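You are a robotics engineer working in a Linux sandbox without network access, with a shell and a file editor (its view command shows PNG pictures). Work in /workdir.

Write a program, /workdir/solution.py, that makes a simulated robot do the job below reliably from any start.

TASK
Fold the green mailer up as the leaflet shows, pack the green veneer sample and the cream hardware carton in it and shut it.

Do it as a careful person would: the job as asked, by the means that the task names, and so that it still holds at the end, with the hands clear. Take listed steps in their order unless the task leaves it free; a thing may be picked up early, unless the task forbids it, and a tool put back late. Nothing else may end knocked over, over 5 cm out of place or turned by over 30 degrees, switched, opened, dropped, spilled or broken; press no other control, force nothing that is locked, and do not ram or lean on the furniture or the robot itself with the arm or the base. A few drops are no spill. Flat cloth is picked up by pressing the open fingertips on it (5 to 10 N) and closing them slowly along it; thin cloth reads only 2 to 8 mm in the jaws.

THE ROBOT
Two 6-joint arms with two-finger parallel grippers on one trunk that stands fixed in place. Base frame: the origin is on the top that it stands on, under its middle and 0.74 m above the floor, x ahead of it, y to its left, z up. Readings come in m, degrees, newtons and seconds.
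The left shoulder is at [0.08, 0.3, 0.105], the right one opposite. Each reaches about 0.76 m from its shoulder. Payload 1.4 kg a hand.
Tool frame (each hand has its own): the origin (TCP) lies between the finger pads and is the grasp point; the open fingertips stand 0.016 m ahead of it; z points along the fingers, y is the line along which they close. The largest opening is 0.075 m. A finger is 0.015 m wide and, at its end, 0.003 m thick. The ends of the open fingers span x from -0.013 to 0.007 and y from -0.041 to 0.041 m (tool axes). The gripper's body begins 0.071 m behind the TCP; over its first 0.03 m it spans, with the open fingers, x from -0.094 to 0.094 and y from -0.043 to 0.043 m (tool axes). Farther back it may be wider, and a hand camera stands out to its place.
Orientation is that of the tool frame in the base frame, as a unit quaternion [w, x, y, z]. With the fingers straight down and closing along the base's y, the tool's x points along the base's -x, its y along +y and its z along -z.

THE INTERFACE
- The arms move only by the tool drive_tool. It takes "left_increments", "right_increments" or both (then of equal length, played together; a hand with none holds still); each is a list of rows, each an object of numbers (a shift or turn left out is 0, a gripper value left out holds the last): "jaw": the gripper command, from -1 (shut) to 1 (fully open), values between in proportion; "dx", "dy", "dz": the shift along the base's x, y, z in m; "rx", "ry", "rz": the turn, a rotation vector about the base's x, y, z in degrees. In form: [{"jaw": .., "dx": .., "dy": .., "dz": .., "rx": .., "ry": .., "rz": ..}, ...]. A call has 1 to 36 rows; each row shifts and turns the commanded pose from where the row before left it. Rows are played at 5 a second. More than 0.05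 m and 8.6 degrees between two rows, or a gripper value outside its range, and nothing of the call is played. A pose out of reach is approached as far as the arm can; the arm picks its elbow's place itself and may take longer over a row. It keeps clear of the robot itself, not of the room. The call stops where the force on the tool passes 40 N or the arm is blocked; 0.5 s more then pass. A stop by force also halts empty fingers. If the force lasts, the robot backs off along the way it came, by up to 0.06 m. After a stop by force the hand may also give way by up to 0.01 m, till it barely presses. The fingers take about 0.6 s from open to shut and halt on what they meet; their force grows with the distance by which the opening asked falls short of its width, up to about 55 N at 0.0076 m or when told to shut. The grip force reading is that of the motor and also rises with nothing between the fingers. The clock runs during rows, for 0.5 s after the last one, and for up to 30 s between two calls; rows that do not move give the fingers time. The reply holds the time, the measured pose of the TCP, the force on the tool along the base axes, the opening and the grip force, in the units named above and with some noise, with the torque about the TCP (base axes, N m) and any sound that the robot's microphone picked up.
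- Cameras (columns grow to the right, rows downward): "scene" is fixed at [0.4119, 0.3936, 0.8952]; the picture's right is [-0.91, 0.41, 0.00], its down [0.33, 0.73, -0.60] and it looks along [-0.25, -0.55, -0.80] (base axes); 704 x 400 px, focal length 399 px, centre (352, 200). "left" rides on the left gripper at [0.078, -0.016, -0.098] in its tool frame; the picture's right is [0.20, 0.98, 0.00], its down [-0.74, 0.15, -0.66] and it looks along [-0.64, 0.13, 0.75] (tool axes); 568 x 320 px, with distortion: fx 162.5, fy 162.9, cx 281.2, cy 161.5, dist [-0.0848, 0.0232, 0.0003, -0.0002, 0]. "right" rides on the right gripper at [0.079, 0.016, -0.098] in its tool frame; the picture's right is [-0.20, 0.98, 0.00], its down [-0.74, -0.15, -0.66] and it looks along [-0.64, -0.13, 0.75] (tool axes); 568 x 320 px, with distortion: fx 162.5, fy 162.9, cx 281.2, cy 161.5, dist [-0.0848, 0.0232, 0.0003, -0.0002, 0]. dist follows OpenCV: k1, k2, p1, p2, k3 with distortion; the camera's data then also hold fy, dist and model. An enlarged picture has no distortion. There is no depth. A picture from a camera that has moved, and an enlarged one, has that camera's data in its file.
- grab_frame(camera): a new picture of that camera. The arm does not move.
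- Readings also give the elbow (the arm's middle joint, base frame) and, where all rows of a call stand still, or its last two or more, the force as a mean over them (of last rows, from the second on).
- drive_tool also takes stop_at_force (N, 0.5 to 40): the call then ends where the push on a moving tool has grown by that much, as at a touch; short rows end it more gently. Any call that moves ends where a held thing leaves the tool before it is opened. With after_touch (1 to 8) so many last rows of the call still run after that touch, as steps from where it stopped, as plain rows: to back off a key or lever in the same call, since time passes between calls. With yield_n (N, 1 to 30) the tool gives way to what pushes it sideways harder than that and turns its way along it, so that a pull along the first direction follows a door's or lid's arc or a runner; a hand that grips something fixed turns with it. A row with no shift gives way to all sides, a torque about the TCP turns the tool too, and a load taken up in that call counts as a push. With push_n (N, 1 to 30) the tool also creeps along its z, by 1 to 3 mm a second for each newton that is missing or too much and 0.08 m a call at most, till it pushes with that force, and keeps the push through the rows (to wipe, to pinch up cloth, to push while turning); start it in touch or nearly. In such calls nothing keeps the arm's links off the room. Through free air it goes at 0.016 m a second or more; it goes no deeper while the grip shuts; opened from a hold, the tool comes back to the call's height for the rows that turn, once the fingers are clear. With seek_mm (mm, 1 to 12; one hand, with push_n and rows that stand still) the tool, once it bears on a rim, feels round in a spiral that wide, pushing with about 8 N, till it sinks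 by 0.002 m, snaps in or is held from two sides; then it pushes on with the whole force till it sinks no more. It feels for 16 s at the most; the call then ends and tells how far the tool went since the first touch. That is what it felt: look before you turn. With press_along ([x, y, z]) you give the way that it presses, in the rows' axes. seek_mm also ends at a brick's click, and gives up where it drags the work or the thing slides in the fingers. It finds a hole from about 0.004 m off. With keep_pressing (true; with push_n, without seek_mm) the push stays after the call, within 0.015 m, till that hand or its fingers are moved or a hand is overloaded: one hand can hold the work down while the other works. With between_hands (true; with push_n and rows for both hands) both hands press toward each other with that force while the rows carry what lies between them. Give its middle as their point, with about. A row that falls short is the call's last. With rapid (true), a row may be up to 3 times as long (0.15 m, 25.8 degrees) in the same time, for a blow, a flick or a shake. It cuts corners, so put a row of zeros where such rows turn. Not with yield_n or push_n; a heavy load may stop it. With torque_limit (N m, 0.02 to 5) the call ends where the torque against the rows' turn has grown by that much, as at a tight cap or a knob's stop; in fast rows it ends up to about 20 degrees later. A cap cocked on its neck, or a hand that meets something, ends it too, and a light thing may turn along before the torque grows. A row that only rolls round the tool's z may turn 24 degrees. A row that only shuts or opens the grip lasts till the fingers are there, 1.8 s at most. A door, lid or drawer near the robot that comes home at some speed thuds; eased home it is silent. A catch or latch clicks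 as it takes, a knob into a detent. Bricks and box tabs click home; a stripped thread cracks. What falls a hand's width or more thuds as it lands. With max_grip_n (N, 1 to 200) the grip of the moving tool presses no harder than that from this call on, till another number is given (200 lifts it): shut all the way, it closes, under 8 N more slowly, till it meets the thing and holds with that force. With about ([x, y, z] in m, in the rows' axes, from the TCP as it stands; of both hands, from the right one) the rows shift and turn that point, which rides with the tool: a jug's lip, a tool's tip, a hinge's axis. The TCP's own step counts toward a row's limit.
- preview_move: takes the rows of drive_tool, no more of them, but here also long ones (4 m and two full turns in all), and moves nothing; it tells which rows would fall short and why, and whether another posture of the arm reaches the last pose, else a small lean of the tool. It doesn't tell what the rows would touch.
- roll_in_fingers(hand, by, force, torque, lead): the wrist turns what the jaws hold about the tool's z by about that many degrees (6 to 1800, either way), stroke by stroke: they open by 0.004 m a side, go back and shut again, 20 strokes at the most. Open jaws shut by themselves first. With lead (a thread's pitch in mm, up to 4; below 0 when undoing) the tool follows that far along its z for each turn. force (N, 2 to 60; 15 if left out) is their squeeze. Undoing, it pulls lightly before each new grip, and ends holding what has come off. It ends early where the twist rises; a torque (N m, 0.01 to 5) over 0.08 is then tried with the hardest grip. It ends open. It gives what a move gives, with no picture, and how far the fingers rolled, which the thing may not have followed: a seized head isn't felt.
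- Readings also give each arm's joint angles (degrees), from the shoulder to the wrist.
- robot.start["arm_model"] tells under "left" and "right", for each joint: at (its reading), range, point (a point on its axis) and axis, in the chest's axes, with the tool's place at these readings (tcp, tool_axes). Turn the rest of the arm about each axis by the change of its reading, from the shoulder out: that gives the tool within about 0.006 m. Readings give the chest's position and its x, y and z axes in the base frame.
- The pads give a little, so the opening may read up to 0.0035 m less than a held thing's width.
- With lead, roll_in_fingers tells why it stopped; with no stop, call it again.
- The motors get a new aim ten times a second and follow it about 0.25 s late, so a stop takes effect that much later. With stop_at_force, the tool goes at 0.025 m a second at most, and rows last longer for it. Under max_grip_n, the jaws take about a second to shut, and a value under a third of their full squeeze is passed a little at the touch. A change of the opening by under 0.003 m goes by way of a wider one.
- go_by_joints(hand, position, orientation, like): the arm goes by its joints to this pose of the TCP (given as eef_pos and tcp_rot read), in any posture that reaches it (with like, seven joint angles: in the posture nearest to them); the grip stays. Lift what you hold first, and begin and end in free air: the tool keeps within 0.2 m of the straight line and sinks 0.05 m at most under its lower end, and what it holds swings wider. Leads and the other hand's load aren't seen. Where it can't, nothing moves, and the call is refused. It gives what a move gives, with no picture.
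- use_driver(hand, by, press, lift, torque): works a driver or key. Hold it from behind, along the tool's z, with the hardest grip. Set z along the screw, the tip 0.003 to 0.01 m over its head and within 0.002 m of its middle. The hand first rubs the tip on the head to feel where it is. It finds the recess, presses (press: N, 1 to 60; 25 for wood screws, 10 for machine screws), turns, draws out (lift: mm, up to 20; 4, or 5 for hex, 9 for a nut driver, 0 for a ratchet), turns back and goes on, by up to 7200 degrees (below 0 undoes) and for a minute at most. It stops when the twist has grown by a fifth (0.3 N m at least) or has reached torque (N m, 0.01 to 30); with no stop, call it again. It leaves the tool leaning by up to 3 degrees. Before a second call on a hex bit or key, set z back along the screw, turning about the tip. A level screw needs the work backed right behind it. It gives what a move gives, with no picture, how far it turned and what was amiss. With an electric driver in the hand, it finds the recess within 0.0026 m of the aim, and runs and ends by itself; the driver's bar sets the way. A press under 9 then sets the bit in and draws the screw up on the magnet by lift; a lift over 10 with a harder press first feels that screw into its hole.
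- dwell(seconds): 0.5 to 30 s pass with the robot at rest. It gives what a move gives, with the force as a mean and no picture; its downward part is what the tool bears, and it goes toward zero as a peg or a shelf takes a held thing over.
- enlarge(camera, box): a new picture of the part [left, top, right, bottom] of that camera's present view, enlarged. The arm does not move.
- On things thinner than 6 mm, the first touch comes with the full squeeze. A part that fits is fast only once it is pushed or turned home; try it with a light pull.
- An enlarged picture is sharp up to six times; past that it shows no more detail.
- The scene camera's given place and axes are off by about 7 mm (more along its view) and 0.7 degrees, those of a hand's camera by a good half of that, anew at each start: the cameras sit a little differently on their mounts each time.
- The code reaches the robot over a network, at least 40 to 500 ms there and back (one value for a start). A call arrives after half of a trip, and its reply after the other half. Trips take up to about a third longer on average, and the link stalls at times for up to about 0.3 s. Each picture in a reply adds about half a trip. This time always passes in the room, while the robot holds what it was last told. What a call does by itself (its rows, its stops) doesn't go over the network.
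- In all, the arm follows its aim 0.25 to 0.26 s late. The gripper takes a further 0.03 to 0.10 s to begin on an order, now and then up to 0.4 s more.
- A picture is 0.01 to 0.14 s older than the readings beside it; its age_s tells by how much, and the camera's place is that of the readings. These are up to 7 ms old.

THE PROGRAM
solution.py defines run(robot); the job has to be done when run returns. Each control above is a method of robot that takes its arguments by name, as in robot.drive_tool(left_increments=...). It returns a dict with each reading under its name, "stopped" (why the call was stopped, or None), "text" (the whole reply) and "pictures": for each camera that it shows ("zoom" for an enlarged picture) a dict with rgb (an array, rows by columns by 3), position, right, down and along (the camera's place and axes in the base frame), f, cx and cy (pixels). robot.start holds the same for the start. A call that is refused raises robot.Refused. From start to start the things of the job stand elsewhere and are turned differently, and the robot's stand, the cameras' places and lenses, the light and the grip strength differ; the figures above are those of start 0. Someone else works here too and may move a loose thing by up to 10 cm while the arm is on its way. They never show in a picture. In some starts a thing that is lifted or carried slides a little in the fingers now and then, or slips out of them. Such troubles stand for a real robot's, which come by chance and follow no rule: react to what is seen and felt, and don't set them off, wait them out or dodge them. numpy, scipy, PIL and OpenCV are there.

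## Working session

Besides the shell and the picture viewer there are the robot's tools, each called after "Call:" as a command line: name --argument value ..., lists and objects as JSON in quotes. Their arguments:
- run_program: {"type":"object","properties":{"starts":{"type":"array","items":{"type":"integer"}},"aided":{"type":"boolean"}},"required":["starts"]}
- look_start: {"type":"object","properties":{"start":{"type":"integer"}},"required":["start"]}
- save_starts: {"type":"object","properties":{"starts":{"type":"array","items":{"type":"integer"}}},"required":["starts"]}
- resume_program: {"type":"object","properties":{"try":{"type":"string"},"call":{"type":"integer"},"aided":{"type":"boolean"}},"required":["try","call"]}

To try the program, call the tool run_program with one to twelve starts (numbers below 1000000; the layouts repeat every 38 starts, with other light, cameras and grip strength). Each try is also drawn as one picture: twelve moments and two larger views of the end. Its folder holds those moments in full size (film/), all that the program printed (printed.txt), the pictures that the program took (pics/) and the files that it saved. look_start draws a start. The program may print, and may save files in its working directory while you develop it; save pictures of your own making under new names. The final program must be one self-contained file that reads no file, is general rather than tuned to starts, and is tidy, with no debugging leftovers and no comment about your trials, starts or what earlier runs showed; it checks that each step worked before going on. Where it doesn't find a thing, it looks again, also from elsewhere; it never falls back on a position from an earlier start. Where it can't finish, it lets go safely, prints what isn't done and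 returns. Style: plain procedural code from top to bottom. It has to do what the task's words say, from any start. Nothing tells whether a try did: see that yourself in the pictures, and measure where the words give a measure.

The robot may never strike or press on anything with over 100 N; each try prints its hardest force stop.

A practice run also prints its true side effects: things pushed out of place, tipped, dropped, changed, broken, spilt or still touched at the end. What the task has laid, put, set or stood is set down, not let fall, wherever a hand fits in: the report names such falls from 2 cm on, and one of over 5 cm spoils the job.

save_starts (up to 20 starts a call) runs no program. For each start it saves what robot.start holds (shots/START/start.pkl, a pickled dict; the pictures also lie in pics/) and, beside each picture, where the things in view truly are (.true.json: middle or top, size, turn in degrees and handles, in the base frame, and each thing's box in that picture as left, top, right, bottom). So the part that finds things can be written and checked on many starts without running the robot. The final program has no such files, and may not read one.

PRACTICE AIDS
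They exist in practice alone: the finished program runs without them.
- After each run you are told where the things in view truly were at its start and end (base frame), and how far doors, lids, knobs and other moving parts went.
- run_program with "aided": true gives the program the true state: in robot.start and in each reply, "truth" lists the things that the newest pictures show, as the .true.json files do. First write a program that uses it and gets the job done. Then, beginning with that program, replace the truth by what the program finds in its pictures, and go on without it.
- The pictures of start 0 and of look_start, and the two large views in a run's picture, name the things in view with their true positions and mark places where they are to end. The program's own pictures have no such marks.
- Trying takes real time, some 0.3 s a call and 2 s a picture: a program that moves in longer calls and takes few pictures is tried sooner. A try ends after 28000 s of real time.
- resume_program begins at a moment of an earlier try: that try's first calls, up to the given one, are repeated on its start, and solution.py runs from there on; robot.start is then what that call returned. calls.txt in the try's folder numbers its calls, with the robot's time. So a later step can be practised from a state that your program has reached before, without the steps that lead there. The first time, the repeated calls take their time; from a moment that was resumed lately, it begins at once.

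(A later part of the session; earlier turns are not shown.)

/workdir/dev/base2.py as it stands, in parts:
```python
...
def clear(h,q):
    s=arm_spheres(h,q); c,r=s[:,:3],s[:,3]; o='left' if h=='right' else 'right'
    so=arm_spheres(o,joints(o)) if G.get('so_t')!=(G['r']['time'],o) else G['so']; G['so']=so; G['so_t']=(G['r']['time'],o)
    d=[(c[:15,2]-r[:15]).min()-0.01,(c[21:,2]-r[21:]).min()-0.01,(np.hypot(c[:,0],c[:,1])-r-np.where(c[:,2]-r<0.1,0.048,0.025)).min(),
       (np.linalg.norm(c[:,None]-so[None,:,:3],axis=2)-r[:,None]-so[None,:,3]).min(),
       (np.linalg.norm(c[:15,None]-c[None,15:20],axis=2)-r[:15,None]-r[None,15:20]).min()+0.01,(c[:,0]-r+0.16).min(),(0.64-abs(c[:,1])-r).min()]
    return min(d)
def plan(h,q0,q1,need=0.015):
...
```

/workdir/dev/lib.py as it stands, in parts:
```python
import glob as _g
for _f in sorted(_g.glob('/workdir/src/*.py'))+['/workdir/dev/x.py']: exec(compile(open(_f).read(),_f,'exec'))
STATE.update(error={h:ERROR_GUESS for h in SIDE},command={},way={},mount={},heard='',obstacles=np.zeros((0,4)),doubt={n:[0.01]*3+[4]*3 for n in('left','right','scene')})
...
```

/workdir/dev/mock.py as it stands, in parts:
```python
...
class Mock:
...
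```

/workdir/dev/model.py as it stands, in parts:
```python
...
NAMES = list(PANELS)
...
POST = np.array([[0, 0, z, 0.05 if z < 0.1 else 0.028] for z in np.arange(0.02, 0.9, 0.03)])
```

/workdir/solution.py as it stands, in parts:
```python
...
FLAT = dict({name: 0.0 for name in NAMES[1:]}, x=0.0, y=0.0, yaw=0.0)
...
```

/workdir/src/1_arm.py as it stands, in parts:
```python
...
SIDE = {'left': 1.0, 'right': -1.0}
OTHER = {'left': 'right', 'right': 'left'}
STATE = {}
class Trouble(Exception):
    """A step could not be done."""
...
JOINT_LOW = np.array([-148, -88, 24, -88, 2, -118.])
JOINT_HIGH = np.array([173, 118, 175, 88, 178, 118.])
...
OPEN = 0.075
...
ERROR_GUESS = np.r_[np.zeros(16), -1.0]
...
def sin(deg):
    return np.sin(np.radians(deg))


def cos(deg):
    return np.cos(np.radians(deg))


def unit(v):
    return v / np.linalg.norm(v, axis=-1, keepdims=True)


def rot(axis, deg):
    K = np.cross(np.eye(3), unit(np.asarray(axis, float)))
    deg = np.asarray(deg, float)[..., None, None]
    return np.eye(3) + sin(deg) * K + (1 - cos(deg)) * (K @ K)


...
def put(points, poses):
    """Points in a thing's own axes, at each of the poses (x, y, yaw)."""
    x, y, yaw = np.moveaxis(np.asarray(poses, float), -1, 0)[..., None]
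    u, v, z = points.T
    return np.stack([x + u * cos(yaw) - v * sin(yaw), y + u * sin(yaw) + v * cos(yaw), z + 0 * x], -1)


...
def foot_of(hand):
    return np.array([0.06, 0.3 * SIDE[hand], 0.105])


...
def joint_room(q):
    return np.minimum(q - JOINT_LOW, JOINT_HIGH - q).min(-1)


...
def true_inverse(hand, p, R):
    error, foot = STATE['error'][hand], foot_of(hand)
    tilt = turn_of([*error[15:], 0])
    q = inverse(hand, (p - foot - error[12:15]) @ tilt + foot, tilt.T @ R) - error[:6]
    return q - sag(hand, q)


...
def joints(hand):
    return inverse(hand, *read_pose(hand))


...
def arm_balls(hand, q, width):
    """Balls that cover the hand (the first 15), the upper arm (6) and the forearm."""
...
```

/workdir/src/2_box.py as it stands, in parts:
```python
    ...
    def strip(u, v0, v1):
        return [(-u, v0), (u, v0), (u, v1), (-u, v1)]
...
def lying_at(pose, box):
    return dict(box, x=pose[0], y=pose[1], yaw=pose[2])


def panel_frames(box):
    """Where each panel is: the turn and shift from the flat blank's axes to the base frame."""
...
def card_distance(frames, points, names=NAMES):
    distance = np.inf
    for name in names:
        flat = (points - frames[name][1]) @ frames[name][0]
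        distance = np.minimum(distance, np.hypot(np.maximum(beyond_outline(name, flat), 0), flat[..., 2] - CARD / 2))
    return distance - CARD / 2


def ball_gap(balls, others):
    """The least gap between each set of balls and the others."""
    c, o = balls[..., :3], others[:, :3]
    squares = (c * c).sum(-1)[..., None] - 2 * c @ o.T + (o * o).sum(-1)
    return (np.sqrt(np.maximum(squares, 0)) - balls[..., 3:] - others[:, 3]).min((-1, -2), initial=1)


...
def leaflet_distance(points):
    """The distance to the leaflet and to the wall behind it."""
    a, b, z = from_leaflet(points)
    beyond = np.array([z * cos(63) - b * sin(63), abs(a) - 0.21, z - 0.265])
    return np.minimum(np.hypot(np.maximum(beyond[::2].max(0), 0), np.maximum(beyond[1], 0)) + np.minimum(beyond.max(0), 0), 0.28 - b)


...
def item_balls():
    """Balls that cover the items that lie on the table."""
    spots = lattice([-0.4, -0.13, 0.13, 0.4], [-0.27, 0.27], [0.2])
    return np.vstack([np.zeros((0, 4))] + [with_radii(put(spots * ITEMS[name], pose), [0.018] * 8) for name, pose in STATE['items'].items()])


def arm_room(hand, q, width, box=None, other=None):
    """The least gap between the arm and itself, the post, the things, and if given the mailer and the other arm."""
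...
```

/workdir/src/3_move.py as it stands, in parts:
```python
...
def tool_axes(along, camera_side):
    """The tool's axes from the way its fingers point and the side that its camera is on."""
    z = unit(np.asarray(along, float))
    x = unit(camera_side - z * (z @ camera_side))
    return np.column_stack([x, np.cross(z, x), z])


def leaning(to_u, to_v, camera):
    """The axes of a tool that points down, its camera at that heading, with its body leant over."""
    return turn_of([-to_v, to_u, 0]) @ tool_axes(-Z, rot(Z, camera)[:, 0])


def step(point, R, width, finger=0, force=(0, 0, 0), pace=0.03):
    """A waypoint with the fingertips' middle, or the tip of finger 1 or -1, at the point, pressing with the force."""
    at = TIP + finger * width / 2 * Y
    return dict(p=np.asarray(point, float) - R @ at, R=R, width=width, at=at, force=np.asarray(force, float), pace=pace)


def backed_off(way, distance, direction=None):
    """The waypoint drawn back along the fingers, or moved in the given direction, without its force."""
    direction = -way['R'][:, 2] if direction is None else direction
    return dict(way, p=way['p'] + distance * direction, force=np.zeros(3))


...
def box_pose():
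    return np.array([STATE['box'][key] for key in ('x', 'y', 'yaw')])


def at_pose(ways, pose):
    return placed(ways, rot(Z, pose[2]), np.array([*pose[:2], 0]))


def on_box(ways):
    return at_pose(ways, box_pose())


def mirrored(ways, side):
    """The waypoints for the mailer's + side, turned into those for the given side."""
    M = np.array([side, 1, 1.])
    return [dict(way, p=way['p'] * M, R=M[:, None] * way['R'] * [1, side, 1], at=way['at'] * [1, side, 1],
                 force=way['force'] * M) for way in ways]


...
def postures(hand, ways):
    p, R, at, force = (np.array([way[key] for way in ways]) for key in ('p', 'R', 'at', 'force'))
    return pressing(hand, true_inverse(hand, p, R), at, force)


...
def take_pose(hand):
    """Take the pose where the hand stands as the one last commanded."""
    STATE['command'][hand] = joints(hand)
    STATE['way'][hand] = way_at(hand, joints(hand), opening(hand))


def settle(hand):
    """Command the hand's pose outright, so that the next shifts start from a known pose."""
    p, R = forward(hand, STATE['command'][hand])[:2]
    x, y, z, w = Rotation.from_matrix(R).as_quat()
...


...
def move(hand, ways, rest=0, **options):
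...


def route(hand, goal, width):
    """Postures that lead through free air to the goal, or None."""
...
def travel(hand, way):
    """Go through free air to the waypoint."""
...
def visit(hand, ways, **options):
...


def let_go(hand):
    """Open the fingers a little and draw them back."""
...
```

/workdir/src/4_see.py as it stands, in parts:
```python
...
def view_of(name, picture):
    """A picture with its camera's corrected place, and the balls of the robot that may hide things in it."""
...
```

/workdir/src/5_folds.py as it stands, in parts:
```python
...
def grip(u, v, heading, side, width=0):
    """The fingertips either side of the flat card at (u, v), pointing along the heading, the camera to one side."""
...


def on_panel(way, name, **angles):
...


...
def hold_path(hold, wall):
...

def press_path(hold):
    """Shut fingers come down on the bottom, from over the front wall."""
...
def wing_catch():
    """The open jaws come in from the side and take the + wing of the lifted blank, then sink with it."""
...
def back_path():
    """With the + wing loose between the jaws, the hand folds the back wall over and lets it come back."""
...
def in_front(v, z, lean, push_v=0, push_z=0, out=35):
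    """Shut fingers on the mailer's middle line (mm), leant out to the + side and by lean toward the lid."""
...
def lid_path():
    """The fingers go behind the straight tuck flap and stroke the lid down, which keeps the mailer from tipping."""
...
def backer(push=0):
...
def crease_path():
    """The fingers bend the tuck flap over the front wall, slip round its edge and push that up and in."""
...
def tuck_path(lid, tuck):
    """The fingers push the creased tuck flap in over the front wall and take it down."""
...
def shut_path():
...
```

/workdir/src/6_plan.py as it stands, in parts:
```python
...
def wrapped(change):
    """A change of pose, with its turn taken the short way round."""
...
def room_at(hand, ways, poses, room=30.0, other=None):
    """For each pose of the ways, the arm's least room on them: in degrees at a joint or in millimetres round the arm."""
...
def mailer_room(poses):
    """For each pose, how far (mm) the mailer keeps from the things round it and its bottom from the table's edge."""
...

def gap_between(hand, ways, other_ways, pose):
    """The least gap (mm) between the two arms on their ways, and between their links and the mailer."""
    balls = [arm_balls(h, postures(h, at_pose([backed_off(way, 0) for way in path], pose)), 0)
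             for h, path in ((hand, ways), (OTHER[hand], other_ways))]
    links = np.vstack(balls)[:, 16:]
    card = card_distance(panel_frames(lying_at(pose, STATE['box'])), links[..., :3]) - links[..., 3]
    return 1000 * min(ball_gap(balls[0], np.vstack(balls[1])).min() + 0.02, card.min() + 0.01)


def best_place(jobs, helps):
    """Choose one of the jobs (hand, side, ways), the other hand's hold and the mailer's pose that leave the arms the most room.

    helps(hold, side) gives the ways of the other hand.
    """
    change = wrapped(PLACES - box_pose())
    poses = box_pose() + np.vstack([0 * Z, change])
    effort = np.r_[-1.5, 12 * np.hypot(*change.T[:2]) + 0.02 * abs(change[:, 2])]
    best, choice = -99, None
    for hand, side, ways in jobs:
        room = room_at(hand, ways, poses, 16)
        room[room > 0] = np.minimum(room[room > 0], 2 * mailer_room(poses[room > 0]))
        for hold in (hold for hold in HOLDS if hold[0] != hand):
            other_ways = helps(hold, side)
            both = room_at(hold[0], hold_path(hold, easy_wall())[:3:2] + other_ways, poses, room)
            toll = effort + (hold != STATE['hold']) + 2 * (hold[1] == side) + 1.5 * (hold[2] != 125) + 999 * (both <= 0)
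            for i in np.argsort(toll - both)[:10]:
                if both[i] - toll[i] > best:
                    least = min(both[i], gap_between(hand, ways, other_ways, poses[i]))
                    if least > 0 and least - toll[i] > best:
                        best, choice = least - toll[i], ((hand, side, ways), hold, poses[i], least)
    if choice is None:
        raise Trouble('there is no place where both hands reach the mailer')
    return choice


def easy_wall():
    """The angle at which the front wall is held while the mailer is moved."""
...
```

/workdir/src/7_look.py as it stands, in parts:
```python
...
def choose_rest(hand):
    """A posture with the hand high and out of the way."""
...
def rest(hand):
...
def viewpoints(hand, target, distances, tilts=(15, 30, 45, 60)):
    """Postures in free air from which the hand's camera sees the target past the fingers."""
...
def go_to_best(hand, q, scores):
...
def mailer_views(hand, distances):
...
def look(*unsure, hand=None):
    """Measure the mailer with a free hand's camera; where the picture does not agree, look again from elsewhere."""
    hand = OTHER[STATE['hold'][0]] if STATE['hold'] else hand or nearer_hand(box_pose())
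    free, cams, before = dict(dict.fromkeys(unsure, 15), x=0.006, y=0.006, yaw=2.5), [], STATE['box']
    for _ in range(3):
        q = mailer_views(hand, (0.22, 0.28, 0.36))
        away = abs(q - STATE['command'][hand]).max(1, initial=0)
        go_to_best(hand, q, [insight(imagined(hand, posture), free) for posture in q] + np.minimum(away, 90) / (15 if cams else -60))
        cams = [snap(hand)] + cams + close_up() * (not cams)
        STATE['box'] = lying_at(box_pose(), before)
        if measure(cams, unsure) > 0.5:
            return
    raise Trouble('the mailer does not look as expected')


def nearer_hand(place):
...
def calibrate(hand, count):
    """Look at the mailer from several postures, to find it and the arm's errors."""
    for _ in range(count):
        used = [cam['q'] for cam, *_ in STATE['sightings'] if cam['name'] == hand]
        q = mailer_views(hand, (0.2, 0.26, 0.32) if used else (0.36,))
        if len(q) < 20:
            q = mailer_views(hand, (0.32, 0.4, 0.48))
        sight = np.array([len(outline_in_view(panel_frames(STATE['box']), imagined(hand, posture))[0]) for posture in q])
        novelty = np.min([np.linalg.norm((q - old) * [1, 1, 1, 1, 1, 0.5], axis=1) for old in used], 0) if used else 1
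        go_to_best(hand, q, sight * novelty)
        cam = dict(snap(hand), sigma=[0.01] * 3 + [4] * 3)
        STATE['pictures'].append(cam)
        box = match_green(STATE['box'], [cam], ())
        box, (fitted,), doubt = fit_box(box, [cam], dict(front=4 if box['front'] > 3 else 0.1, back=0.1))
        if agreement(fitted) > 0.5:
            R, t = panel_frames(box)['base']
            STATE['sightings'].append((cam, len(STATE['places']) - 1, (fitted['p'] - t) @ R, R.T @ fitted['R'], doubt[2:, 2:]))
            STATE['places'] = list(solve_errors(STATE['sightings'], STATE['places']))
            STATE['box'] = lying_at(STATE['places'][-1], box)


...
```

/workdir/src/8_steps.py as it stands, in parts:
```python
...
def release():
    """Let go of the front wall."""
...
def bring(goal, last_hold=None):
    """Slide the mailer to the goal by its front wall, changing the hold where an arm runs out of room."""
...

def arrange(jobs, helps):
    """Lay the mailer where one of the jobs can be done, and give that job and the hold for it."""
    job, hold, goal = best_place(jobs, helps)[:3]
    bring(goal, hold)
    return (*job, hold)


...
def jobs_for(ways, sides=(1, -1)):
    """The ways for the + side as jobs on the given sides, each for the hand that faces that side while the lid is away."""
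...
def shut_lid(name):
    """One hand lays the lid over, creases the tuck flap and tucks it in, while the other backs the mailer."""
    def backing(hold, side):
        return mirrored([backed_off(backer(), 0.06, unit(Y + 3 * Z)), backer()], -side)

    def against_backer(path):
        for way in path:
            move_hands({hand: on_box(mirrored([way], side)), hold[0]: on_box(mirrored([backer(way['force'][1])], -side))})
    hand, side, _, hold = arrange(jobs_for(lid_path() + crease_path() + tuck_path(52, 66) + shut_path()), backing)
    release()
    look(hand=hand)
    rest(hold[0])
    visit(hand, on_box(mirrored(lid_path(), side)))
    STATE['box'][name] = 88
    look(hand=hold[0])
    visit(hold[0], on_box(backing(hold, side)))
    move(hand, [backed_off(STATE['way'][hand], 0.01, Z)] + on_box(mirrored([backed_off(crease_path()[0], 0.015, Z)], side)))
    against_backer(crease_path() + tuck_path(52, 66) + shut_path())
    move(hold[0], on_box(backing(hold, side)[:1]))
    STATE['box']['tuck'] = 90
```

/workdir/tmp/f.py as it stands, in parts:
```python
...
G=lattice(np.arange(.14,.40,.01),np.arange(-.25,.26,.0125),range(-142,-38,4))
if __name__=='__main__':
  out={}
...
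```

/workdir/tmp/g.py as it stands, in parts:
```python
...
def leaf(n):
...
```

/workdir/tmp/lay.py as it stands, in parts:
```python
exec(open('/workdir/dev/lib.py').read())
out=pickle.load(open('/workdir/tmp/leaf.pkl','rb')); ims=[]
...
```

```bash
cd /workdir && cat > src/9_run.py <<'E'
# ---------------------------------------------------------------- the job

def free_hands():
    """Let go of everything and draw both hands back."""
    STATE['hold'] = None
    for hand in SIDE:
        take_pose(hand)
        settle(hand)
    for hand in SIDE:
        let_go(hand)


def fold(action, name, least, tries=4):
    """Repeat the action till the named panel is seen to stand at the least angle or more."""
    for _ in range(tries):
        try:
            action(name)
            look(name, hand=STATE['worker'])
        except Trouble as trouble:
            print('Folding the %s panel: %s.' % (name, trouble))
            free_hands()
            look(name, 'front')
        if STATE['box'][name] >= least:
            return
    raise Trouble('the %s panel is not folded' % name)


def do_job():
    find_mailer()
    find_items()
    fold(raise_front_wall, 'front', 56, 14)
    clear_items()
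    bring(best_place(jobs_for(wing_catch() + back_path()), back_wall_help)[2])
    release()
    look('front')
    STATE['places'].append(box_pose())
    for hand in SIDE:
        rest(OTHER[hand])
        calibrate(hand, 4)
    fold(raise_back_wall, 'back', 45)
    first, second = '+-' if STATE['worker'] == 'right' else '-+'
    for name in ('front ear' + first, 'back ear' + first, 'front ear' + second, 'back ear' + second):
        fold(fold_ear, name, 45)
    for tag in (second, first):
        fold(raise_flap, 'outer' + tag, 40)
    fold(roll_first_wall, 'outer' + first, 80)
    fold(roll_second_wall, 'outer' + second, 80)
    for name in ITEMS:
        pack(name)
    for tag in (first, second):
        fold(fold_wing, 'wing' + tag, 80)
    fold(shut_lid, 'lid', 80)
    for hand in SIDE:
        rest(hand)


def run(robot):
    STATE.update(robot=robot, reading=robot.start, error=dict.fromkeys(SIDE, ERROR_GUESS), command={}, way={}, mount={}, rest={},
                 items={}, sightings=[], pictures=[], locked=[], clicks=0, hold=None, worker=None, chance=np.random.default_rng(0))
    for hand in SIDE:
        take_pose(hand)
        settle(hand)
    do_job()
E
cat > dev/plan.py <<'E'
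"""planning-only dry run: python3 dev/plan.py starts..."""
import sys,glob,time,traceback,pickle
sys.path.insert(0,'/workdir/dev'); from mock import Mock
def dry(n):
    g={}
    for f in sorted(glob.glob('/workdir/src/*.py')): exec(compile(open(f).read(),f,'exec'),g)
    exec(compile(open('/workdir/dev/plan_in.py').read(),'/workdir/dev/plan_in.py','exec'),g); m=Mock(n); g['N']=n; t=time.time()
    try: g['run'](m); e='OK'
    except Exception as x: e='FAIL '+repr(x)[:70]+' '+'>'.join('%s:%d'%(f.name,f.lineno) for f in traceback.extract_tb(x.__traceback__)[3:])
    print(n,e,'sim%.0f calls%d cpu%.0f looks%d'%(m.t,m.calls,time.time()-t,g['L'][0]),*g['OUT'],flush=True)
if __name__=='__main__':
    from multiprocessing import Pool
    Pool(2).map(dry,[int(a) for a in sys.argv[1:]],1)
E
cat > dev/plan_in.py <<'E'
import json,pickle,traceback,os
OUT=[]; L=[0]; V=int(os.environ.get('V',1))
def truth():
    return {t['name']:t for c in ('left','right','scene') for t in json.load(open(f'/workdir/shots/{N}/pics/000_{c}.true.json'))['things']}
def find_mailer():
    T=truth(); m=T['green mailer']; t=T.get('leaflet')
    STATE['camera']={k:view_of(k,p) for k,p in STATE['robot'].start['pictures'].items()}
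    STATE.update(box=lying_at([*m['centre'][:2],m['yaw']],FLAT),places=[],leaflet=np.r_[t['centre'][:2]-0.0965*rot(Z,t['yaw'])[:2,1],t['yaw']] if t else pickle.load(open('/workdir/tmp/leaf.pkl','rb'))[N])
    for h in SIDE: choose_rest(h); rest(h)
    for h in SIDE: calibrate(h,1); rest(h)
def calibrate(hand,n):
    q=mailer_views(hand,(.32,.4,.48)); go_to_best(hand,q,np.zeros(len(q)))
def look(*u,hand=None):
    hand=OTHER[STATE['hold'][0]] if STATE['hold'] else hand or nearer_hand(box_pose()); L[0]+=1
    q=mailer_views(hand,(.22,.28,.36)); go_to_best(hand,q,-abs(q-STATE['command'][hand]).max(1,initial=0))
def opening(h): return max(STATE['reading'][h+'_width'],0.05 if any(f.name=='move_item' for f in traceback.extract_stack(limit=3)) else 0.002)
_bp=best_place
def best_place(j,h):
    r=_bp(j,h); f=[f.name for f in traceback.extract_stack() if f.name not in('arrange','best_place')][-1].split('_')[-2:]
    f=f[0] if f[-1]=='wall' else f[-1]
    if V>1 or r[3]<8: OUT.append('%s:%s%.0f(%.0f,%.0f,%.0f)%d'%(f[:4],r[0][0][0],r[3],*wrapped(r[2])*[100,100,1],r[1][2]*r[1][1]*-r[0][1]))
    return r
def fold(action,name,least,tries=4):
    for _ in range(tries):
        action(name); look(hand=STATE['worker'])
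        if STATE['box'][name]>=least: return
    raise Trouble('loop '+name)
_drag=drag
def drag(g): OUT.append('drag(%.0f,%.0f)'%tuple(100*(g-box_pose())[:2])); _drag(g)
def find_items(): pass
def clear_items(): pass
def pack(n): pass
E
export OMP_NUM_THREADS=1 OPENBLAS_NUM_THREADS=1; V=2 python3 dev/plan.py 26 27
```

```text
27 FAIL Trouble('the right hand finds no place to look from') find_mailer:10>calibrate:12>go_to_best:41 sim11 calls6 cpu1 looks0
26 FAIL Trouble('there is no place where both hands reach the mailer') fold:25>shut_lid:227>arrange:54>best_place:19>best_place:70 sim416 calls158 cpu71 looks28 job:l16(26,-3,-66)125 back:l16(26,-3,-66)125 ear:l16(26,-3,-66)125 ear:l16(26,-3,-90)125 ear:r16(26,-3,-90)125 ear:r16(26,-3,-90)125 flap:r15(26,-3,-90)125 flap:l16(27,0,-96)125 firs:l10(27,0,-96)125 seco:r5(29,3,-96)125 wing:l16(29,3,-90)125 wing:r16(29,3,-90)125
```

```bash
cd /workdir && python3 - <<'E'
p='/workdir/src/6_plan.py'; s=open(p).read()
s=s.replace("def gap_between(hand, ways, other_ways, pose):","def gap_between(hand, ways, other_ways, pose, shape):").replace("panel_frames(lying_at(pose, STATE['box'])), links","panel_frames(lying_at(pose, shape)), links")
s=s.replace("def best_place(jobs, helps):","def best_place(jobs, helps, **angles):").replace("other_ways, poses[i]))","other_ways, poses[i], dict(STATE['box'], **angles)))").replace("gives the ways of the other hand.","gives the ways of the other hand; the angles are those of panels that the job takes out of the arms' way.")
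open(p,'w').write(s)
p='/workdir/src/8_steps.py'; s=open(p).read()
s=s.replace("def arrange(jobs, helps):","def arrange(jobs, helps, **angles):").replace("best_place(jobs, helps)[:3]","best_place(jobs, helps, **angles)[:3]").replace("shut_path()), backing)","shut_path()), backing, lid=88)")
open(p,'w').write(s)
p='/workdir/dev/plan_in.py'; s=open(p).read()
s=s.replace("def best_place(j,h):\n    r=_bp(j,h)","def best_place(j,h,**k):\n    r=_bp(j,h,**k)")
open(p,'w').write(s)
E
cat > dev/sh.py <<'E'
"""offline shell: exec this, then boot(n)"""
import os; os.environ['OMP_NUM_THREADS']=os.environ['OPENBLAS_NUM_THREADS']='1'
import sys,glob,time,pickle,json
from PIL import Image
sys.path.insert(0,'/workdir/dev'); from mock import Mock
for _f in sorted(glob.glob('/workdir/src/*.py')): exec(compile(open(_f).read(),_f,'exec'))
np.set_printoptions(precision=3,suppress=True,linewidth=170)
def boot(n):
    g=globals(); g['N']=n
    if 'OUT' not in g: exec(open('/workdir/dev/plan_in.py').read(),g)
    g['do_job']=g['find_mailer']; STATE.clear(); run(Mock(n))
def sheet(ims,cols,name='a'):
    h,w=np.max([i.shape[:2] for i in ims],0); ims=[np.pad(np.clip(i,0,255).astype(np.uint8),((0,h-i.shape[0]),(0,w-i.shape[1]),(0,0))) for i in ims]; ims+=[0*ims[0]]*(-len(ims)%cols)
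    Image.fromarray(np.vstack([np.hstack(ims[i:i+cols]) for i in range(0,len(ims),cols)])).save(f'/workdir/tmp/{name}.png')
def why(h,ways,pose):
    L=[]
    for i,w in enumerate(at_pose(ways,pose)):
        q=true_inverse(h,w['p'],w['R']); B=arm_balls(h,q,w['width'])
        for qq in (q,postures(h,[w])[0]): m=np.minimum(qq-JOINT_LOW,JOINT_HIGH-qq); L.append((m.min(),'J%d'%(m.argmin()+1),i))
        for a,b,n,k in ((B[:15],B[15:20],'own',10),(B,POST,'post',0),(B[:15],np.array([[*foot_of(h)[:2],.03,.045]]),'foot',0),(B,item_balls(),'item',0)): L.append((1000*ball_gap(a,b)+k,n,i))
        L+=[(1000*(B[10:,2]-B[10:,3]).min(),'table',i),(1000*(leaflet_distance(B[:,:3])-B[:,3]).min()-8,'leaf',i)]
    seen={}
    for v,n,i in sorted(L): seen.setdefault(n,'%d%s@%d'%(v,n,i))
    return ' '.join(list(seen.values())[:3])
E
sed -i '1a import os; os.environ["OMP_NUM_THREADS"]=os.environ["OPENBLAS_NUM_THREADS"]="1"' dev/plan.py
cat > tmp/d.py <<'E'
exec(open('/workdir/dev/sh.py').read())
try: boot(27)
except Trouble: pass
print(STATE['rest']); h='right'; q=mailer_views(h,(.32,.4,.48)); print(len(q), [bool(route(h,a,OPEN)) for a in q[:10]])
for d in (.2,.26,.32,.4): print(d,len(viewpoints(h,box_pose()*[1,1,0],(d,))))
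E
python3 tmp/d.py
```

```text
{'left': array([  0, -35, 105,  75,  90,   0]), 'right': array([  0, -35, 105,  75,  90,   0])}
0 []
0.2 83
0.26 7
0.32 0
0.4 0
```

```bash
cd /workdir && cat > dev/ed.py <<'E'
"""edit helper: from ed import *; sub(file_prefix, old, new); swap(name, new_def)"""
import glob,re
def _f(k): return glob.glob('/workdir/src/%s_*.py'%k)[0] if len(str(k))<3 else '/workdir/'+k
def sub(k,*pairs):
    p=_f(k); s=open(p).read()
    for a,b in zip(pairs[::2],pairs[1::2]):
        if a not in s: print('MISSING',a[:70])
        s=s.replace(a,b)
    open(p,'w').write(s)
def swap(name,new=''):
    for p in glob.glob('/workdir/src/*.py'):
        s=open(p).read(); m=re.search(r'^def %s\('%name,s,re.M)
        if m:
            b=s.find('\n\n\n',m.start()); b=len(s)-1 if b<0 else b
            open(p,'w').write(s[:m.start()]+new.strip('\n')+s[b+3*(not new):]); return
    print('MISSING def',name)
E
cat > ed <<'E'
#!/bin/bash
cd /workdir; (echo "import sys; sys.path.insert(0,'dev'); from ed import *"; cat) | python3 -
E
chmod +x ed; ./ed <<'E'
swap('viewpoints','''
def viewpoints(hand, target, farthest=0.45, steepest=60):
    """Some postures in free air from which the hand's camera sees the target past the fingers."""
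    distance, heading, tilt, roll, aside = STATE['chance'].uniform([0.18, 0, 0, 0, -30], [farthest, 360, steepest, 360, 30], (6000, 5)).T
    sight = rot(Z, heading) @ rot(Y, tilt) @ rot(Z, roll) @ tool_axes(-Z, X)
    R = sight @ rot(X, aside) @ rot(Y, 14)
    q = true_inverse(hand, target - distance[:, None] * sight[:, :, 2] - R @ STATE['mount'][hand][0], R)
    q = q[joint_room(q) > 8][:600]
    return q[arm_room(hand, q, OPEN, STATE['box'], arm_balls(OTHER[hand], joints(OTHER[hand]), OPEN)) > 0.025][:80]
''')
swap('mailer_views','''
def mailer_views(hand):
    return viewpoints(hand, put(np.array([[0, 0.01, 0.05 * sin(STATE['box']['back'])]]), box_pose())[0])
''')
sub(7,"mailer_views(hand, (0.22, 0.28, 0.36))","mailer_views(hand)","""mailer_views(hand, (0.2, 0.26, 0.32) if used else (0.36,))
        if len(q) < 20:
            q = mailer_views(hand, (0.32, 0.4, 0.48))""","mailer_views(hand)")
sub('dev/plan_in.py',",(.32,.4,.48)","",",(.22,.28,.36)","")
E
V=2 python3 dev/plan.py 26 27 12 19
```

```text
27 FAIL Trouble('there is no place where both hands reach the mailer') best_place:19>best_place:70 sim70 calls25 cpu4 looks6 drag(4,-10)
12 FAIL Trouble('there is no place where both hands reach the mailer') best_place:19>best_place:70 sim60 calls21 cpu3 looks4
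26 FAIL Trouble('there is no place where both hands reach the mailer') fold:25>shut_lid:227>arrange:54>best_place:19>best_place:70 sim420 calls158 cpu76 looks28 job:l16(26,-3,-66)125 back:l16(26,-3,-66)125 ear:l16(26,-3,-66)125 ear:l16(26,-3,-90)125 ear:r16(26,-3,-90)125 ear:r16(26,-3,-90)125 flap:r15(26,-3,-90)125 flap:l16(27,0,-96)125 firs:l10(27,0,-96)125 seco:r5(29,3,-96)125 wing:l16(29,3,-90)125 wing:r16(29,3,-90)125
19 FAIL Trouble('there is no place where both hands reach the mailer') fold:25>shut_lid:227>arrange:54>best_place:19>best_place:70 sim461 calls180 cpu73 looks35 drag(2,-4) job:r16(24,6,-102)125 back:r15(24,6,-102)125 ear:r15(24,6,-102)125 ear:r16(24,12,-96)125 ear:l16(24,5,-90)125 ear:l16(24,5,-96)125 flap:l8(24,8,-84)125 flap:r13(26,12,-60)100 firs:r10(24,0,-78)125 seco:l15(24,-6,-78)125 wing:r16(24,-3,-90)125 wing:l16(24,-3,-90)125
```

```bash
cd /workdir && cat >> dev/sh.py <<'E'
def gapwhy(hand,ways,ow,pose,**k):
    a,b=[arm_balls(h,postures(h,at_pose([backed_off(w,0) for w in p],pose)),0) for h,p in((hand,ways),(OTHER[hand],ow))]
    d=np.linalg.norm(a[:,:,None,None,:3]-b[...,:3],axis=-1)-a[:,:,None,None,3]-b[...,3]; l=np.vstack([a,b]); c=(card_distance(panel_frames(lying_at(pose,dict(STATE['box'],**k))),l[...,:3])-l[...,3]); c[:,:16]=1
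    return 'gap%d w%db%d-w%db%d'%(1000*d.min()+20,*np.unravel_index(d.argmin(),d.shape))+' card%d w%db%d'%(1000*c.min()+10,*np.unravel_index(c.argmin(),c.shape))
def diag(jobs,helps,top=2,**k):
    for hand,side,ways in jobs:
        P=PLACES; r=room_at(hand,ways,P); r[r>0]=np.minimum(r[r>0],2*mailer_room(P[r>0])); L=[]
        for hold in HOLDS:
            if hold[0]!=hand: ow=helps(hold,side); b=room_at(hold[0],hold_path(hold,easy_wall())[:3:2]+ow,P,r); L.append((b.max(),(b>5).sum(),hold,b.argmax()))
        for v,n,hold,i in sorted(L)[::-1][:top]:
            ow=helps(hold,side)
            print(hand[0],'alone%d'%r.max(),*(('%.0f n%d'%(v,n),hold[1:],P[i],why(hand,ways,P[i]),'/',why(hold[0],hold_path(hold,easy_wall())[:3:2]+ow,P[i]),gapwhy(hand,ways,ow,P[i],**k)) if v>0 else '-'))
            if v<=0: break
E
cat > tmp/d.py <<'E'
exec(open('/workdir/dev/sh.py').read())
backing=lambda hold,side:mirrored([backed_off(backer(), 0.06, unit(Y + 3 * Z)), backer()], -side)
for n in (26,27,12):
    boot(n); print('==',n); STATE['box'].update(front=63); diag(jobs_for(wing_catch()+back_path()),back_wall_help)
    STATE['box'].update(front=88,back=88,**{k:90 for k in NAMES[5:]}); diag(jobs_for(lid_path()+crease_path()+tuck_path(52,66)+shut_path()),backing,1,lid=88)
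E
python3 tmp/d.py
```

```text
== 26
l alone30 27 n484 (1, 100) [  0.315  -0.105 -60.   ] 26J5@0 27J3@7 36post@9 / 27J3@6 28J6@0 40table@3 gap25 w9b7-w1b9 card104 w18b26
l alone30 25 n314 (-1, 100) [  0.33  -0.15 -54.  ] 26J3@13 29post@9 34J5@0 / 24J3@6 27J6@0 40table@0 gap-20 w9b26-w0b14 card104 w18b26
r alone30 27 n448 (-1, 100) [   0.315    0.105 -120.   ] 26J5@0 27J3@7 36post@9 / 27J3@6 28J6@0 40table@3 gap25 w9b3-w1b9 card104 w18b26
r alone30 24 n285 (-1, 125) [   0.315    0.075 -108.   ] 24J5@0 24J3@8 40table@9 / 24J3@6 24J6@0 40table@6 gap74 w9b3-w2b9 card111 w18b26
l alone30 27 n331 (1, 100) [   0.24   -0.03 -102.  ] 26post@29 28J4@0 40table@29 / 27J4@2 40table@1 66own@1 gap-4 w1b0-w0b9 card103 w12b26
r alone30 27 n330 (-1, 100) [  0.24   0.03 -78.  ] 26post@29 28J4@0 40table@29 / 27J4@2 40table@1 66own@1 gap-4 w1b4-w0b9 card103 w12b26
== 27
l alone0 -
r alone27 3 n0 (1, 135) [   0.45   -0.27 -192.  ] 2own@13 8J3@12 11J2@13 / 18J3@4 29table@1 61leaf@1 gap-57 w9b26-w4b24 card110 w18b26
r alone27 -
l alone29 19 n63 (1, 100) [   0.24   -0.09 -108.  ] 23J4@0 25post@29 39leaf@1 / 19own@1 25J4@2 40table@1 gap-4 w1b0-w0b9 card103 w12b26
r alone30 13 n16 (-1, 100) [  0.225  -0.06  -78.   ] 13J4@0 17own@11 27post@29 / 13leaf@3 26J4@0 40table@0 gap-4 w1b4-w0b9 card103 w12b26
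== 12
l alone0 -
r alone27 13 n15 (1, 135) [   0.48    -0.255 -186.   ] 12J3@12 28own@13 32J5@9 / 12J3@4 29table@1 39leaf@4 gap-62 w9b26-w3b24 card110 w18b26
r alone27 4 n0 (1, 125) [   0.45   -0.24 -186.  ] 4own@13 9J3@12 30J5@9 / 14J3@4 39leaf@4 40table@0 gap-28 w9b3-w1b8 card111 w18b26
l alone25 17 n42 (1, 100) [   0.255   -0.105 -102.   ] 28J3@0 28post@29 29J4@1 / 17J4@2 19own@1 40table@1 gap-4 w1b0-w0b9 card97 w36b16
r alone30 7 n3 (-1, 100) [  0.195  -0.03  -66.   ] 8J4@0 10post@29 29own@11 / 7leaf@3 26J4@0 34post@1 gap-4 w1b4-w0b9 card103 w12b26
```

```bash
cd /workdir && ./ed <<'E'
swap('back_path','''
def back_path(first, last):
    """With the + wing loose between the jaws, the hand folds the back wall over to the last angle and lets it come back."""
    def astride(wall, push, width=0.03):
        R = grip(0, 0, np.interp(wall, [80, 105, 128], [197, 205, 220]), 1)['R']
        wing = max(0, 28 - 0.24 * wall) if first < 25 else 5
        return on_panel(step([0.1, 0.173, (0.03 - width) / 1.5], R, width, -np.sign(R[2, 1]), push * Z, 0.02), 'wing+', back=wall, **{'wing+': wing})
    ways = [] if first < 25 else [backed_off(astride(first, 0, OPEN), 0.06), astride(first, 0, OPEN)]
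    ways += [astride(wall, 1.5 * (wall > first)) for wall in np.arange(first, last, 24)] + [astride(last, 2)] * 2
    return ways + [astride(0.75 * last, 0), astride(0.46 * last, 0), backed_off(astride(0.46 * last, 0), 0.055)]
''')
sub(5,"return [in_front(100, 235, 0), in_front(95, 218, 0)] + [","ways = [in_front(100, 235, 0), in_front(95, 218, 0)] + [","(75, 120), (90, 120))]\n","(75, 120), (90, 120))]\n    return [dict(way, alone=True) for way in ways[:-1]] + ways[-1:]\n")
sub(6,"for way in path], pose)","for way in path if 'alone' not in way], pose)")
E
cat > tmp/d.py <<'E'
exec(open('/workdir/dev/sh.py').read())
for n in (27,12,7,14):
    boot(n); print('==',n); STATE['box'].update(front=63); diag(jobs_for(wing_catch()+back_path(20,75)),back_wall_help)
    STATE['box'].update(back=38); diag(jobs_for(back_path(38,128)),lambda h,s:press_path(h))
E
python3 tmp/d.py
```

```text
== 27
l alone28 15 n30 (-1, 100) [  0.345  -0.42  -48.   ] 23leaf@0 26J6@0 40table@7 / 14J4@2 40table@2 44J3@1 gap85 w7b14-w2b15 card77 w16b26
l alone28 9 n2 (-1, 135) [  0.36  -0.42 -48.  ] 14leaf@0 26J6@0 40table@7 / 9own@0 14J3@1 29table@1 gap56 w7b14-w2b14 card107 w16b26
r alone27 12 n2 (1, 135) [   0.435   -0.285 -186.   ] 12J3@7 15own@0 25J5@0 / 11J3@4 29table@1 90leaf@1 gap56 w7b14-w2b14 card110 w16b26
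r alone27 -
l alone12 13 n18 (-1, 100) [  0.285  -0.42  -78.   ] 12leaf@0 17post@6 31J3@6 / 20own@1 24J3@1 27J4@0 gap-17 w6b9-w0b14 card88 w14b26
l alone12 8 n3 (-1, 125) [  0.315  -0.42  -72.   ] 8leaf@0 16J3@6 16post@6 / 7own@0 13J3@5 40table@2 gap-30 w6b7-w0b8 card107 w14b26
r alone25 0 n0 (1, 135) [   0.45    -0.285 -186.   ] 5own@10 11J3@9 17J5@0 / 0J3@3 29table@1 81leaf@1 gap-62 w6b26-w3b24 card110 w14b26
r alone25 -
== 12
l alone28 15 n31 (-1, 100) [  0.345  -0.42  -48.   ] 17leaf@0 26J6@0 40table@7 / 14J4@2 40table@2 44J3@1 gap85 w7b14-w2b15 card77 w16b26
l alone28 15 n6 (-1, 135) [  0.375  -0.42  -36.   ] 17J6@0 37J3@7 38leaf@1 / 17own@0 21J3@1 29table@1 gap56 w7b14-w2b14 card105 w16b26
r alone27 14 n31 (1, 135) [   0.465   -0.255 -186.   ] 14J3@6 28own@0 40table@0 / 20J3@4 29table@1 50leaf@6 gap56 w7b14-w2b14 card110 w16b26
r alone27 11 n4 (1, 125) [   0.435   -0.255 -180.   ] 12J3@7 19own@11 25J5@0 / 11J3@4 40table@0 50leaf@4 gap70 w7b14-w3b14 card112 w16b26
l alone11 11 n10 (-1, 100) [  0.3   -0.42 -72.  ] 11post@6 12leaf@0 17J3@6 / 21own@1 28J3@1 29J4@0 gap-17 w6b9-w0b14 card86 w14b26
l alone11 4 n0 (-1, 125) [  0.315  -0.42  -72.   ] 4leaf@0 16J3@6 16post@6 / 7own@0 13J3@5 40table@2 gap-30 w6b7-w0b8 card107 w14b26
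r alone25 12 n9 (1, 135) [   0.435   -0.27  -174.   ] 13J5@0 14J3@4 15own@10 / 12J3@3 29table@1 70leaf@3 gap-46 w6b9-w0b8 card108 w14b26
r alone25 2 n0 (1, 125) [   0.465   -0.24  -186.   ] 5J3@1 10own@0 27J5@6 / 2J3@3 23leaf@3 40table@0 gap-31 w6b26-w3b23 card111 w14b26
== 7
l alone30 13 n7 (-1, 100) [  0.315  -0.42  -54.   ] 20leaf@0 29J6@1 40table@7 / 13J4@2 18own@1 38J3@1 gap86 w7b14-w2b15 card78 w16b26
l alone30 2 n0 (-1, 135) [  0.33  -0.42 -24.  ] 2J6@0 13J3@7 16post@7 / 2own@3 25J3@6 29table@1 gap-11 w7b14-w2b15 card99 w16b26
r alone27 -
l alone11 11 n17 (-1, 100) [  0.3   -0.42 -72.  ] 11post@6 14leaf@0 17J3@6 / 21own@1 28J3@1 29J4@0 gap-17 w6b9-w0b14 card86 w14b26
l alone11 7 n2 (-1, 125) [  0.33   -0.375 -60.   ] 9leaf@0 10post@6 12J3@6 / 6own@0 13J3@1 40table@2 gap-31 w6b26-w3b24 card107 w14b26
r alone25 -
== 14
l alone25 9 n2 (-1, 100) [  0.315  -0.42  -48.   ] 9leaf@1 24J6@0 40table@7 / 9J4@2 21own@1 40table@2 gap62 w7b14-w2b15 card76 w16b26
l alone25 -
r alone25 13 n13 (1, 135) [   0.435   -0.27  -180.   ] 12J3@7 23own@11 25J5@0 / 19J3@4 23leaf@6 29table@1 gap56 w7b14-w2b14 card110 w16b26
r alone25 10 n2 (1, 125) [   0.405   -0.27  -174.   ] 13J3@7 17own@11 25J5@1 / 10J3@4 37leaf@6 40table@0 gap70 w7b14-w3b14 card112 w16b26
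l alone16 13 n10 (1, 135) [  0.225  -0.015 -72.   ] 12J5@0 14J3@5 14own@6 / 13J3@1 17table@1 39own@0 gap92 w6b7-w1b9 card110 w14b26
l alone16 13 n9 (1, 100) [  0.225  -0.015 -72.   ] 12J5@0 14J3@5 14own@6 / 26post@2 35J4@2 36J3@1 gap-6 w6b3-w3b26 card90 w14b26
r alone15 13 n10 (-1, 135) [   0.225    0.015 -108.   ] 12J5@0 14J3@5 14own@6 / 13J3@1 17table@1 39own@0 gap92 w6b3-w1b9 card110 w14b26
r alone15 13 n9 (-1, 100) [   0.225    0.015 -108.   ] 12J5@0 14J3@5 14own@6 / 26post@2 35J4@2 36J3@1 gap-6 w6b7-w3b26 card90 w14b26
```

```bash
cd /workdir && cat > tmp/d.py <<'E'
exec(open('/workdir/dev/sh.py').read())
def pp(out,cam,lv,r=.18):
    W=[step([.06,.0565+r*cos(a)+.006*sin(a),r*sin(a)-.006*cos(a)],rot(X,-lv)@leaning(out,0,cam),0) for a in (26,45,70,95,115,130)]
    return [backed_off(W[0],.05,X)]+W
for n in (27,12,19):
    boot(n); print('==',n); STATE['box'].update(front=63,back=38)
    for out,cam,lv in product((45,60),(0,180),(0,-20)):
        try: r=_bp(jobs_for(pp(out,cam,lv)),lambda h,s:press_path(h)); print(out,cam,lv,r[0][0],r[1][1:],wrapped(r[2]),'%.0f'%r[3])
        except Trouble: pass
E
python3 tmp/d.py
```

```text
== 27
45 0 0 right (-1, 125) [   0.315   -0.3   -138.   ] 10
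45 0 -20 right (-1, 125) [   0.315   -0.3   -132.   ] 15
45 180 0 right (-1, 135) [   0.33    -0.315 -138.   ] 6
45 180 -20 right (-1, 135) [   0.33    -0.315 -132.   ] 15
60 0 0 right (-1, 135) [   0.33    -0.315 -138.   ] 6
60 0 -20 right (-1, 125) [   0.315   -0.3   -138.   ] 10
60 180 0 right (-1, 135) [   0.33    -0.315 -138.   ] 6
60 180 -20 right (-1, 135) [   0.33    -0.315 -132.   ] 10
== 12
45 0 0 right (-1, 125) [   0.315   -0.3   -144.   ] 9
45 0 -20 right (-1, 135) [   0.315   -0.315 -132.   ] 16
45 180 0 right (-1, 135) [   0.33    -0.315 -138.   ] 6
45 180 -20 right (-1, 135) [   0.33    -0.315 -132.   ] 15
60 0 0 right (-1, 135) [   0.33    -0.315 -138.   ] 6
60 0 -20 right (-1, 125) [   0.315   -0.3   -138.   ] 8
60 180 0 right (-1, 135) [   0.33    -0.315 -138.   ] 6
60 180 -20 right (-1, 135) [   0.33    -0.315 -132.   ] 10
== 19
45 0 0 left (1, 125) [  0.225   0.165 -30.   ] 16
45 0 -20 left (1, 125) [  0.255   0.135 -36.   ] 16
45 180 0 left (1, 125) [  0.24    0.075 -90.   ] 16
45 180 -20 left (1, 125) [  0.24   0.09 -90.  ] 16
60 0 0 left (1, 125) [  0.24   0.06 -48.  ] 16
60 0 -20 left (1, 125) [  0.255   0.06  -48.   ] 16
60 180 0 left (1, 125) [  0.24    0.075 -90.   ] 16
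60 180 -20 left (1, 125) [  0.24    0.075 -90.   ] 16
```

```bash
cd /workdir && ./ed <<'E'
swap('back_path','''
def back_path():
    """With the + wing loose between the jaws, the hand raises the back wall and lets it come back half way."""
    R = grip(0, 0, 197, 1)['R']
    ways = [on_panel(step([0.1, 0.173, 0], R, 0.03, -np.sign(R[2, 1]), push * Z, 0.02), 'wing+', back=wall, **{'wing+': wing})
            for wall, wing, push in ((20, 25, 0), (45, 20, 1.5), (65, 14, 1.5), (84, 8, 1.5), (84, 8, 1.5), (62, 8, 0), (40, 8, 0))]
    return ways + [backed_off(ways[-1], 0.055)]


def back_push_path(wall):
    """Shut fingers go under the tuck flap's + edge and push the half raised back wall past upright."""
    ways = [step([0.055, 0.0565 + 0.18 * cos(a), 0.18 * sin(a)], rot(X, 20) @ leaning(45, 0, 180), 0, 0,
                 (a > wall) * np.array([0, -sin(a), cos(a)]), 0.02) for a in np.r_[np.linspace(wall - 20, 134, 6), 134, 100, 70, 48]]
    return [backed_off(ways[0], 0.06, X)] + ways + [backed_off(ways[-1], 0.06, X)]
''')
sub(8,"    STATE['box'][name] = 58\n    STATE['worker'] = hand\n","""    STATE['box'].update({name: 42, wing: 14})
    STATE['worker'] = hand


def overfold_back_wall(name):
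    hand, _, ways, hold = arrange(jobs_for(back_push_path(STATE['box'][name])), lambda hold, side: press_path(hold))
    release()
    press = on_box(press_path(hold))
    travel(hand, on_box(ways)[0])
    visit(hold[0], press)
    move(hand, on_box(ways[1:]))
    move(hold[0], press[2::-1])
    STATE['box'][name] = 60
""")
sub(9,"fold(raise_back_wall, 'back', 45)\n","fold(raise_back_wall, 'back', 28)\n    fold(overfold_back_wall, 'back', 52)\n")
E
V=2 python3 dev/plan.py 26 27 12 19
```

```text
27 FAIL Trouble('there is no way to slide the mailer to where it is needed') bring:41>next_stroke:110 sim70 calls25 cpu4 looks6 drag(4,-10) job:l15(35,-42,-48)-100
12 FAIL Trouble('a move was cut short (out of reach)') fold:25>fold_ear:154>arrange:55>bring:43>take_hold:26>rest:11>travel:173>play:105 sim299 calls102 cpu21 looks21 job:l15(38,-42,-36)-125 back:l15(38,-42,-36)-125 back:r15(33,-31,-132)135 ear:l15(30,-25,-84)100 ear:l7(26,-33,-96)100 ear:r13(12,8,-60)135 ear:r15(18,-9,-78)125
26 OK sim540 calls213 cpu73 looks34 job:l16(27,-3,-66)125 back:l16(27,-3,-66)125 back:r16(27,-3,-78)125 ear:l16(27,-3,-78)125 ear:l16(27,-3,-90)125 ear:r16(27,-3,-90)125 ear:r16(27,-3,-90)125 flap:r16(27,-3,-90)125 flap:l16(29,-1,-96)125 firs:l10(29,-1,-96)125 seco:r2(30,2,-96)125 wing:l16(30,2,-90)125 wing:r16(30,2,-90)125 lid:r16(29,0,-84)125
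19 OK sim604 calls240 cpu69 looks42 drag(2,-4) job:r16(24,6,-108)125 back:r16(24,6,-108)125 back:l16(24,6,-96)135 ear:r16(24,6,-108)125 ear:r16(24,12,-96)125 ear:l16(24,5,-90)125 ear:l16(24,5,-96)125 flap:l8(24,8,-84)125 flap:r13(26,12,-60)100 firs:r10(24,0,-78)125 seco:l15(24,-6,-78)125 wing:r16(24,-3,-90)125 wing:l16(24,-3,-90)125 lid:r16(24,-3,-90)125
```

```bash
cd /workdir && ./ed <<'E'
sub(2,"""    c, o = balls[..., :3], others[:, :3]
    squares = (c * c).sum(-1)[..., None] - 2 * c @ o.T + (o * o).sum(-1)
    return (np.sqrt(np.maximum(squares, 0)) - balls[..., 3:] - others[:, 3]).min((-1, -2), initial=1)""",
"""    c, o = balls[..., :3], np.swapaxes(others, -1, -2)
    squares = (c * c).sum(-1)[..., None] - 2 * c @ o[..., :3, :] + (o[..., :3, :] ** 2).sum(-2, keepdims=True)
    return (np.sqrt(np.maximum(squares, 0)) - balls[..., 3:] - o[..., 3:, :]).min((-1, -2), initial=1)""",
"            ball_gap(balls[..., :15, :], np.array(foot)),","            ball_gap(balls[..., :15, :], np.array(foot)), ahead - 0.04,",
"    gaps = [(own","    ahead = ((c[..., 11, :] - foot_of(hand)) * rot(Z, -SIDE[hand] * q[..., 0])[..., 0]).sum(-1)\n    gaps = [(own")
swap('gap_between','''
def gap_between(hand, ways, other_ways, poses, shape):
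    """For each pose, the least gap (mm) between the two arms on their ways, and between their links and the mailer."""
    turns, middles, arms = rot(Z, poses[:, 2])[:, None], poses[:, None] * [1, 1, 0], []
    for arm, path in ((hand, ways), (OTHER[hand], other_ways)):
        p, R = (np.array([way[key] for way in path if 'alone' not in way]) for key in 'pR')
        arms.append(arm_balls(arm, true_inverse(arm, put(p, poses), turns @ R), 0))
    links = np.concatenate(arms, 1)[:, :, 20:]
    card = card_distance(panel_frames(lying_at(0 * Z, shape)), (links[..., :3] - middles[:, None]) @ turns, NAMES[:5]) - links[..., 3]
    return 1000 * np.minimum(ball_gap(*(balls.reshape(len(poses), -1, 4) for balls in arms)) + 0.02, card.min((1, 2)) + 0.01)
''')
sub(6,"""            for i in np.argsort(toll - both)[:10]:
                if both[i] - toll[i] > best:
                    least = min(both[i], gap_between(hand, ways, other_ways, poses[i], dict(STATE['box'], **angles)))
                    if least > 0 and least - toll[i] > best:
                        best, choice = least - toll[i], ((hand, side, ways), hold, poses[i], least)
""","""            for batch in np.split(np.argsort(toll - both)[:400], 20):
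                if both[batch[0]] - toll[batch[0]] > best:
                    least = np.minimum(both[batch], gap_between(hand, ways, other_ways, poses[batch], dict(STATE['box'], **angles)))
                    scores = least - toll[batch] - 999 * (least <= 0)
                    if scores.max() > best:
                        best, choice = scores.max(), ((hand, side, ways), hold, poses[batch[scores.argmax()]], least[scores.argmax()])
""","def easy_wall():","""def hold_room(poses):
    \"\"\"For each of the mailer's poses and each hold, the arm's room while the other arm rests.\"\"\"
    resting = {hand: arm_balls(hand, STATE['rest'][hand], OPEN) for hand in SIDE}
    return np.stack([room_at(hold[0], hold_path(hold, easy_wall())[:3:2], poses, other=resting[OTHER[hold[0]]]) for hold in HOLDS], -1)


def easy_wall():""","""        room = np.stack([room_at(hold[0], hold_path(hold, easy_wall())[:3:2], tracks.reshape(-1, 3),
                                 other=arm_balls(OTHER[hold[0]], STATE['rest'][OTHER[hold[0]]], OPEN)) for hold in HOLDS], -1)
""","        room = hold_room(tracks.reshape(-1, 3))\n")
sub(8,"clear = np.where(shifts.any(1), mailer_room(poses), 10)","clear = np.minimum(np.where(shifts.any(1), mailer_room(poses), 10), hold_room(poses).max(1) - 3)")
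E
time python3 dev/plan.py $(seq 0 17)
```

```text
0 OK sim562 calls221 cpu79 looks38 drag(0,2)
1 OK sim563 calls218 cpu79 looks36
3 FAIL Trouble('there is no place where both hands reach the mailer') fold:25>roll_first_wall:182>arrange:54>best_place:19>best_place:73 sim380 calls138 cpu29 looks30 drag(4,0) ear:l4(26,-33,-96)100 flap:r1(14,12,-60)125 flap:l3(20,2,-36)125
2 OK sim548 calls215 cpu86 looks35
4 OK sim556 calls217 cpu87 looks37 drag(6,-8)
6 FAIL Trouble('there is no place where both hands reach the mailer') fold:25>roll_first_wall:182>arrange:54>best_place:19>best_place:73 sim346 calls127 cpu29 looks26 flap:r8(24,-7,-96)125 flap:l3(20,2,-36)125
7 FAIL Trouble('there is no place where both hands reach the mailer') fold:25>roll_first_wall:182>arrange:54>best_place:19>best_place:73 sim361 calls134 cpu27 looks29 drag(12,-20) ear:l6(27,-7,-66)125 flap:r5(26,-9,-84)135 flap:l3(20,2,-36)125
5 OK sim557 calls215 cpu86 looks35
9 OK sim524 calls207 cpu79 looks34 drag(0,2)
8 OK sim589 calls233 cpu81 looks41 drag(0,16)
11 OK sim563 calls227 cpu67 looks40 drag(0,-10) job:l3(30,-42,-54)-100 back:l3(30,-42,-54)-100
10 OK sim562 calls220 cpu81 looks36
12 FAIL Trouble('the right hand finds no place to look from') fold:25>raise_flap:163>arrange:55>bring:48>look:15>go_to_best:41 sim403 calls138 cpu27 looks32 drag(0,-2) ear:l7(26,-33,-96)100 flap:r1(29,-27,-132)125 flap:l1(20,0,-36)100
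14 FAIL Trouble('there is no way to slide the mailer to where it is needed') fold:25>overfold_back_wall:139>arrange:55>bring:41>next_stroke:118 sim167 calls62 cpu12 looks13 drag(-4,6) back:r8(26,-13,-90)125
15 FAIL Trouble('there is no way to slide the mailer to where it is needed') fold:25>raise_flap:163>arrange:55>bring:41>next_stroke:118 sim314 calls108 cpu26 looks23 drag(6,-10) ear:l3(24,-33,-96)100 flap:r0(12,12,-60)125 flap:l1(20,0,-36)100
13 OK sim555 calls217 cpu80 looks37 drag(4,10)
16 OK sim571 calls223 cpu81 looks38 drag(0,2)
Still running in the background as job /tmp/bash_jobs.1000/298658e1b978 (pid 7756).
```

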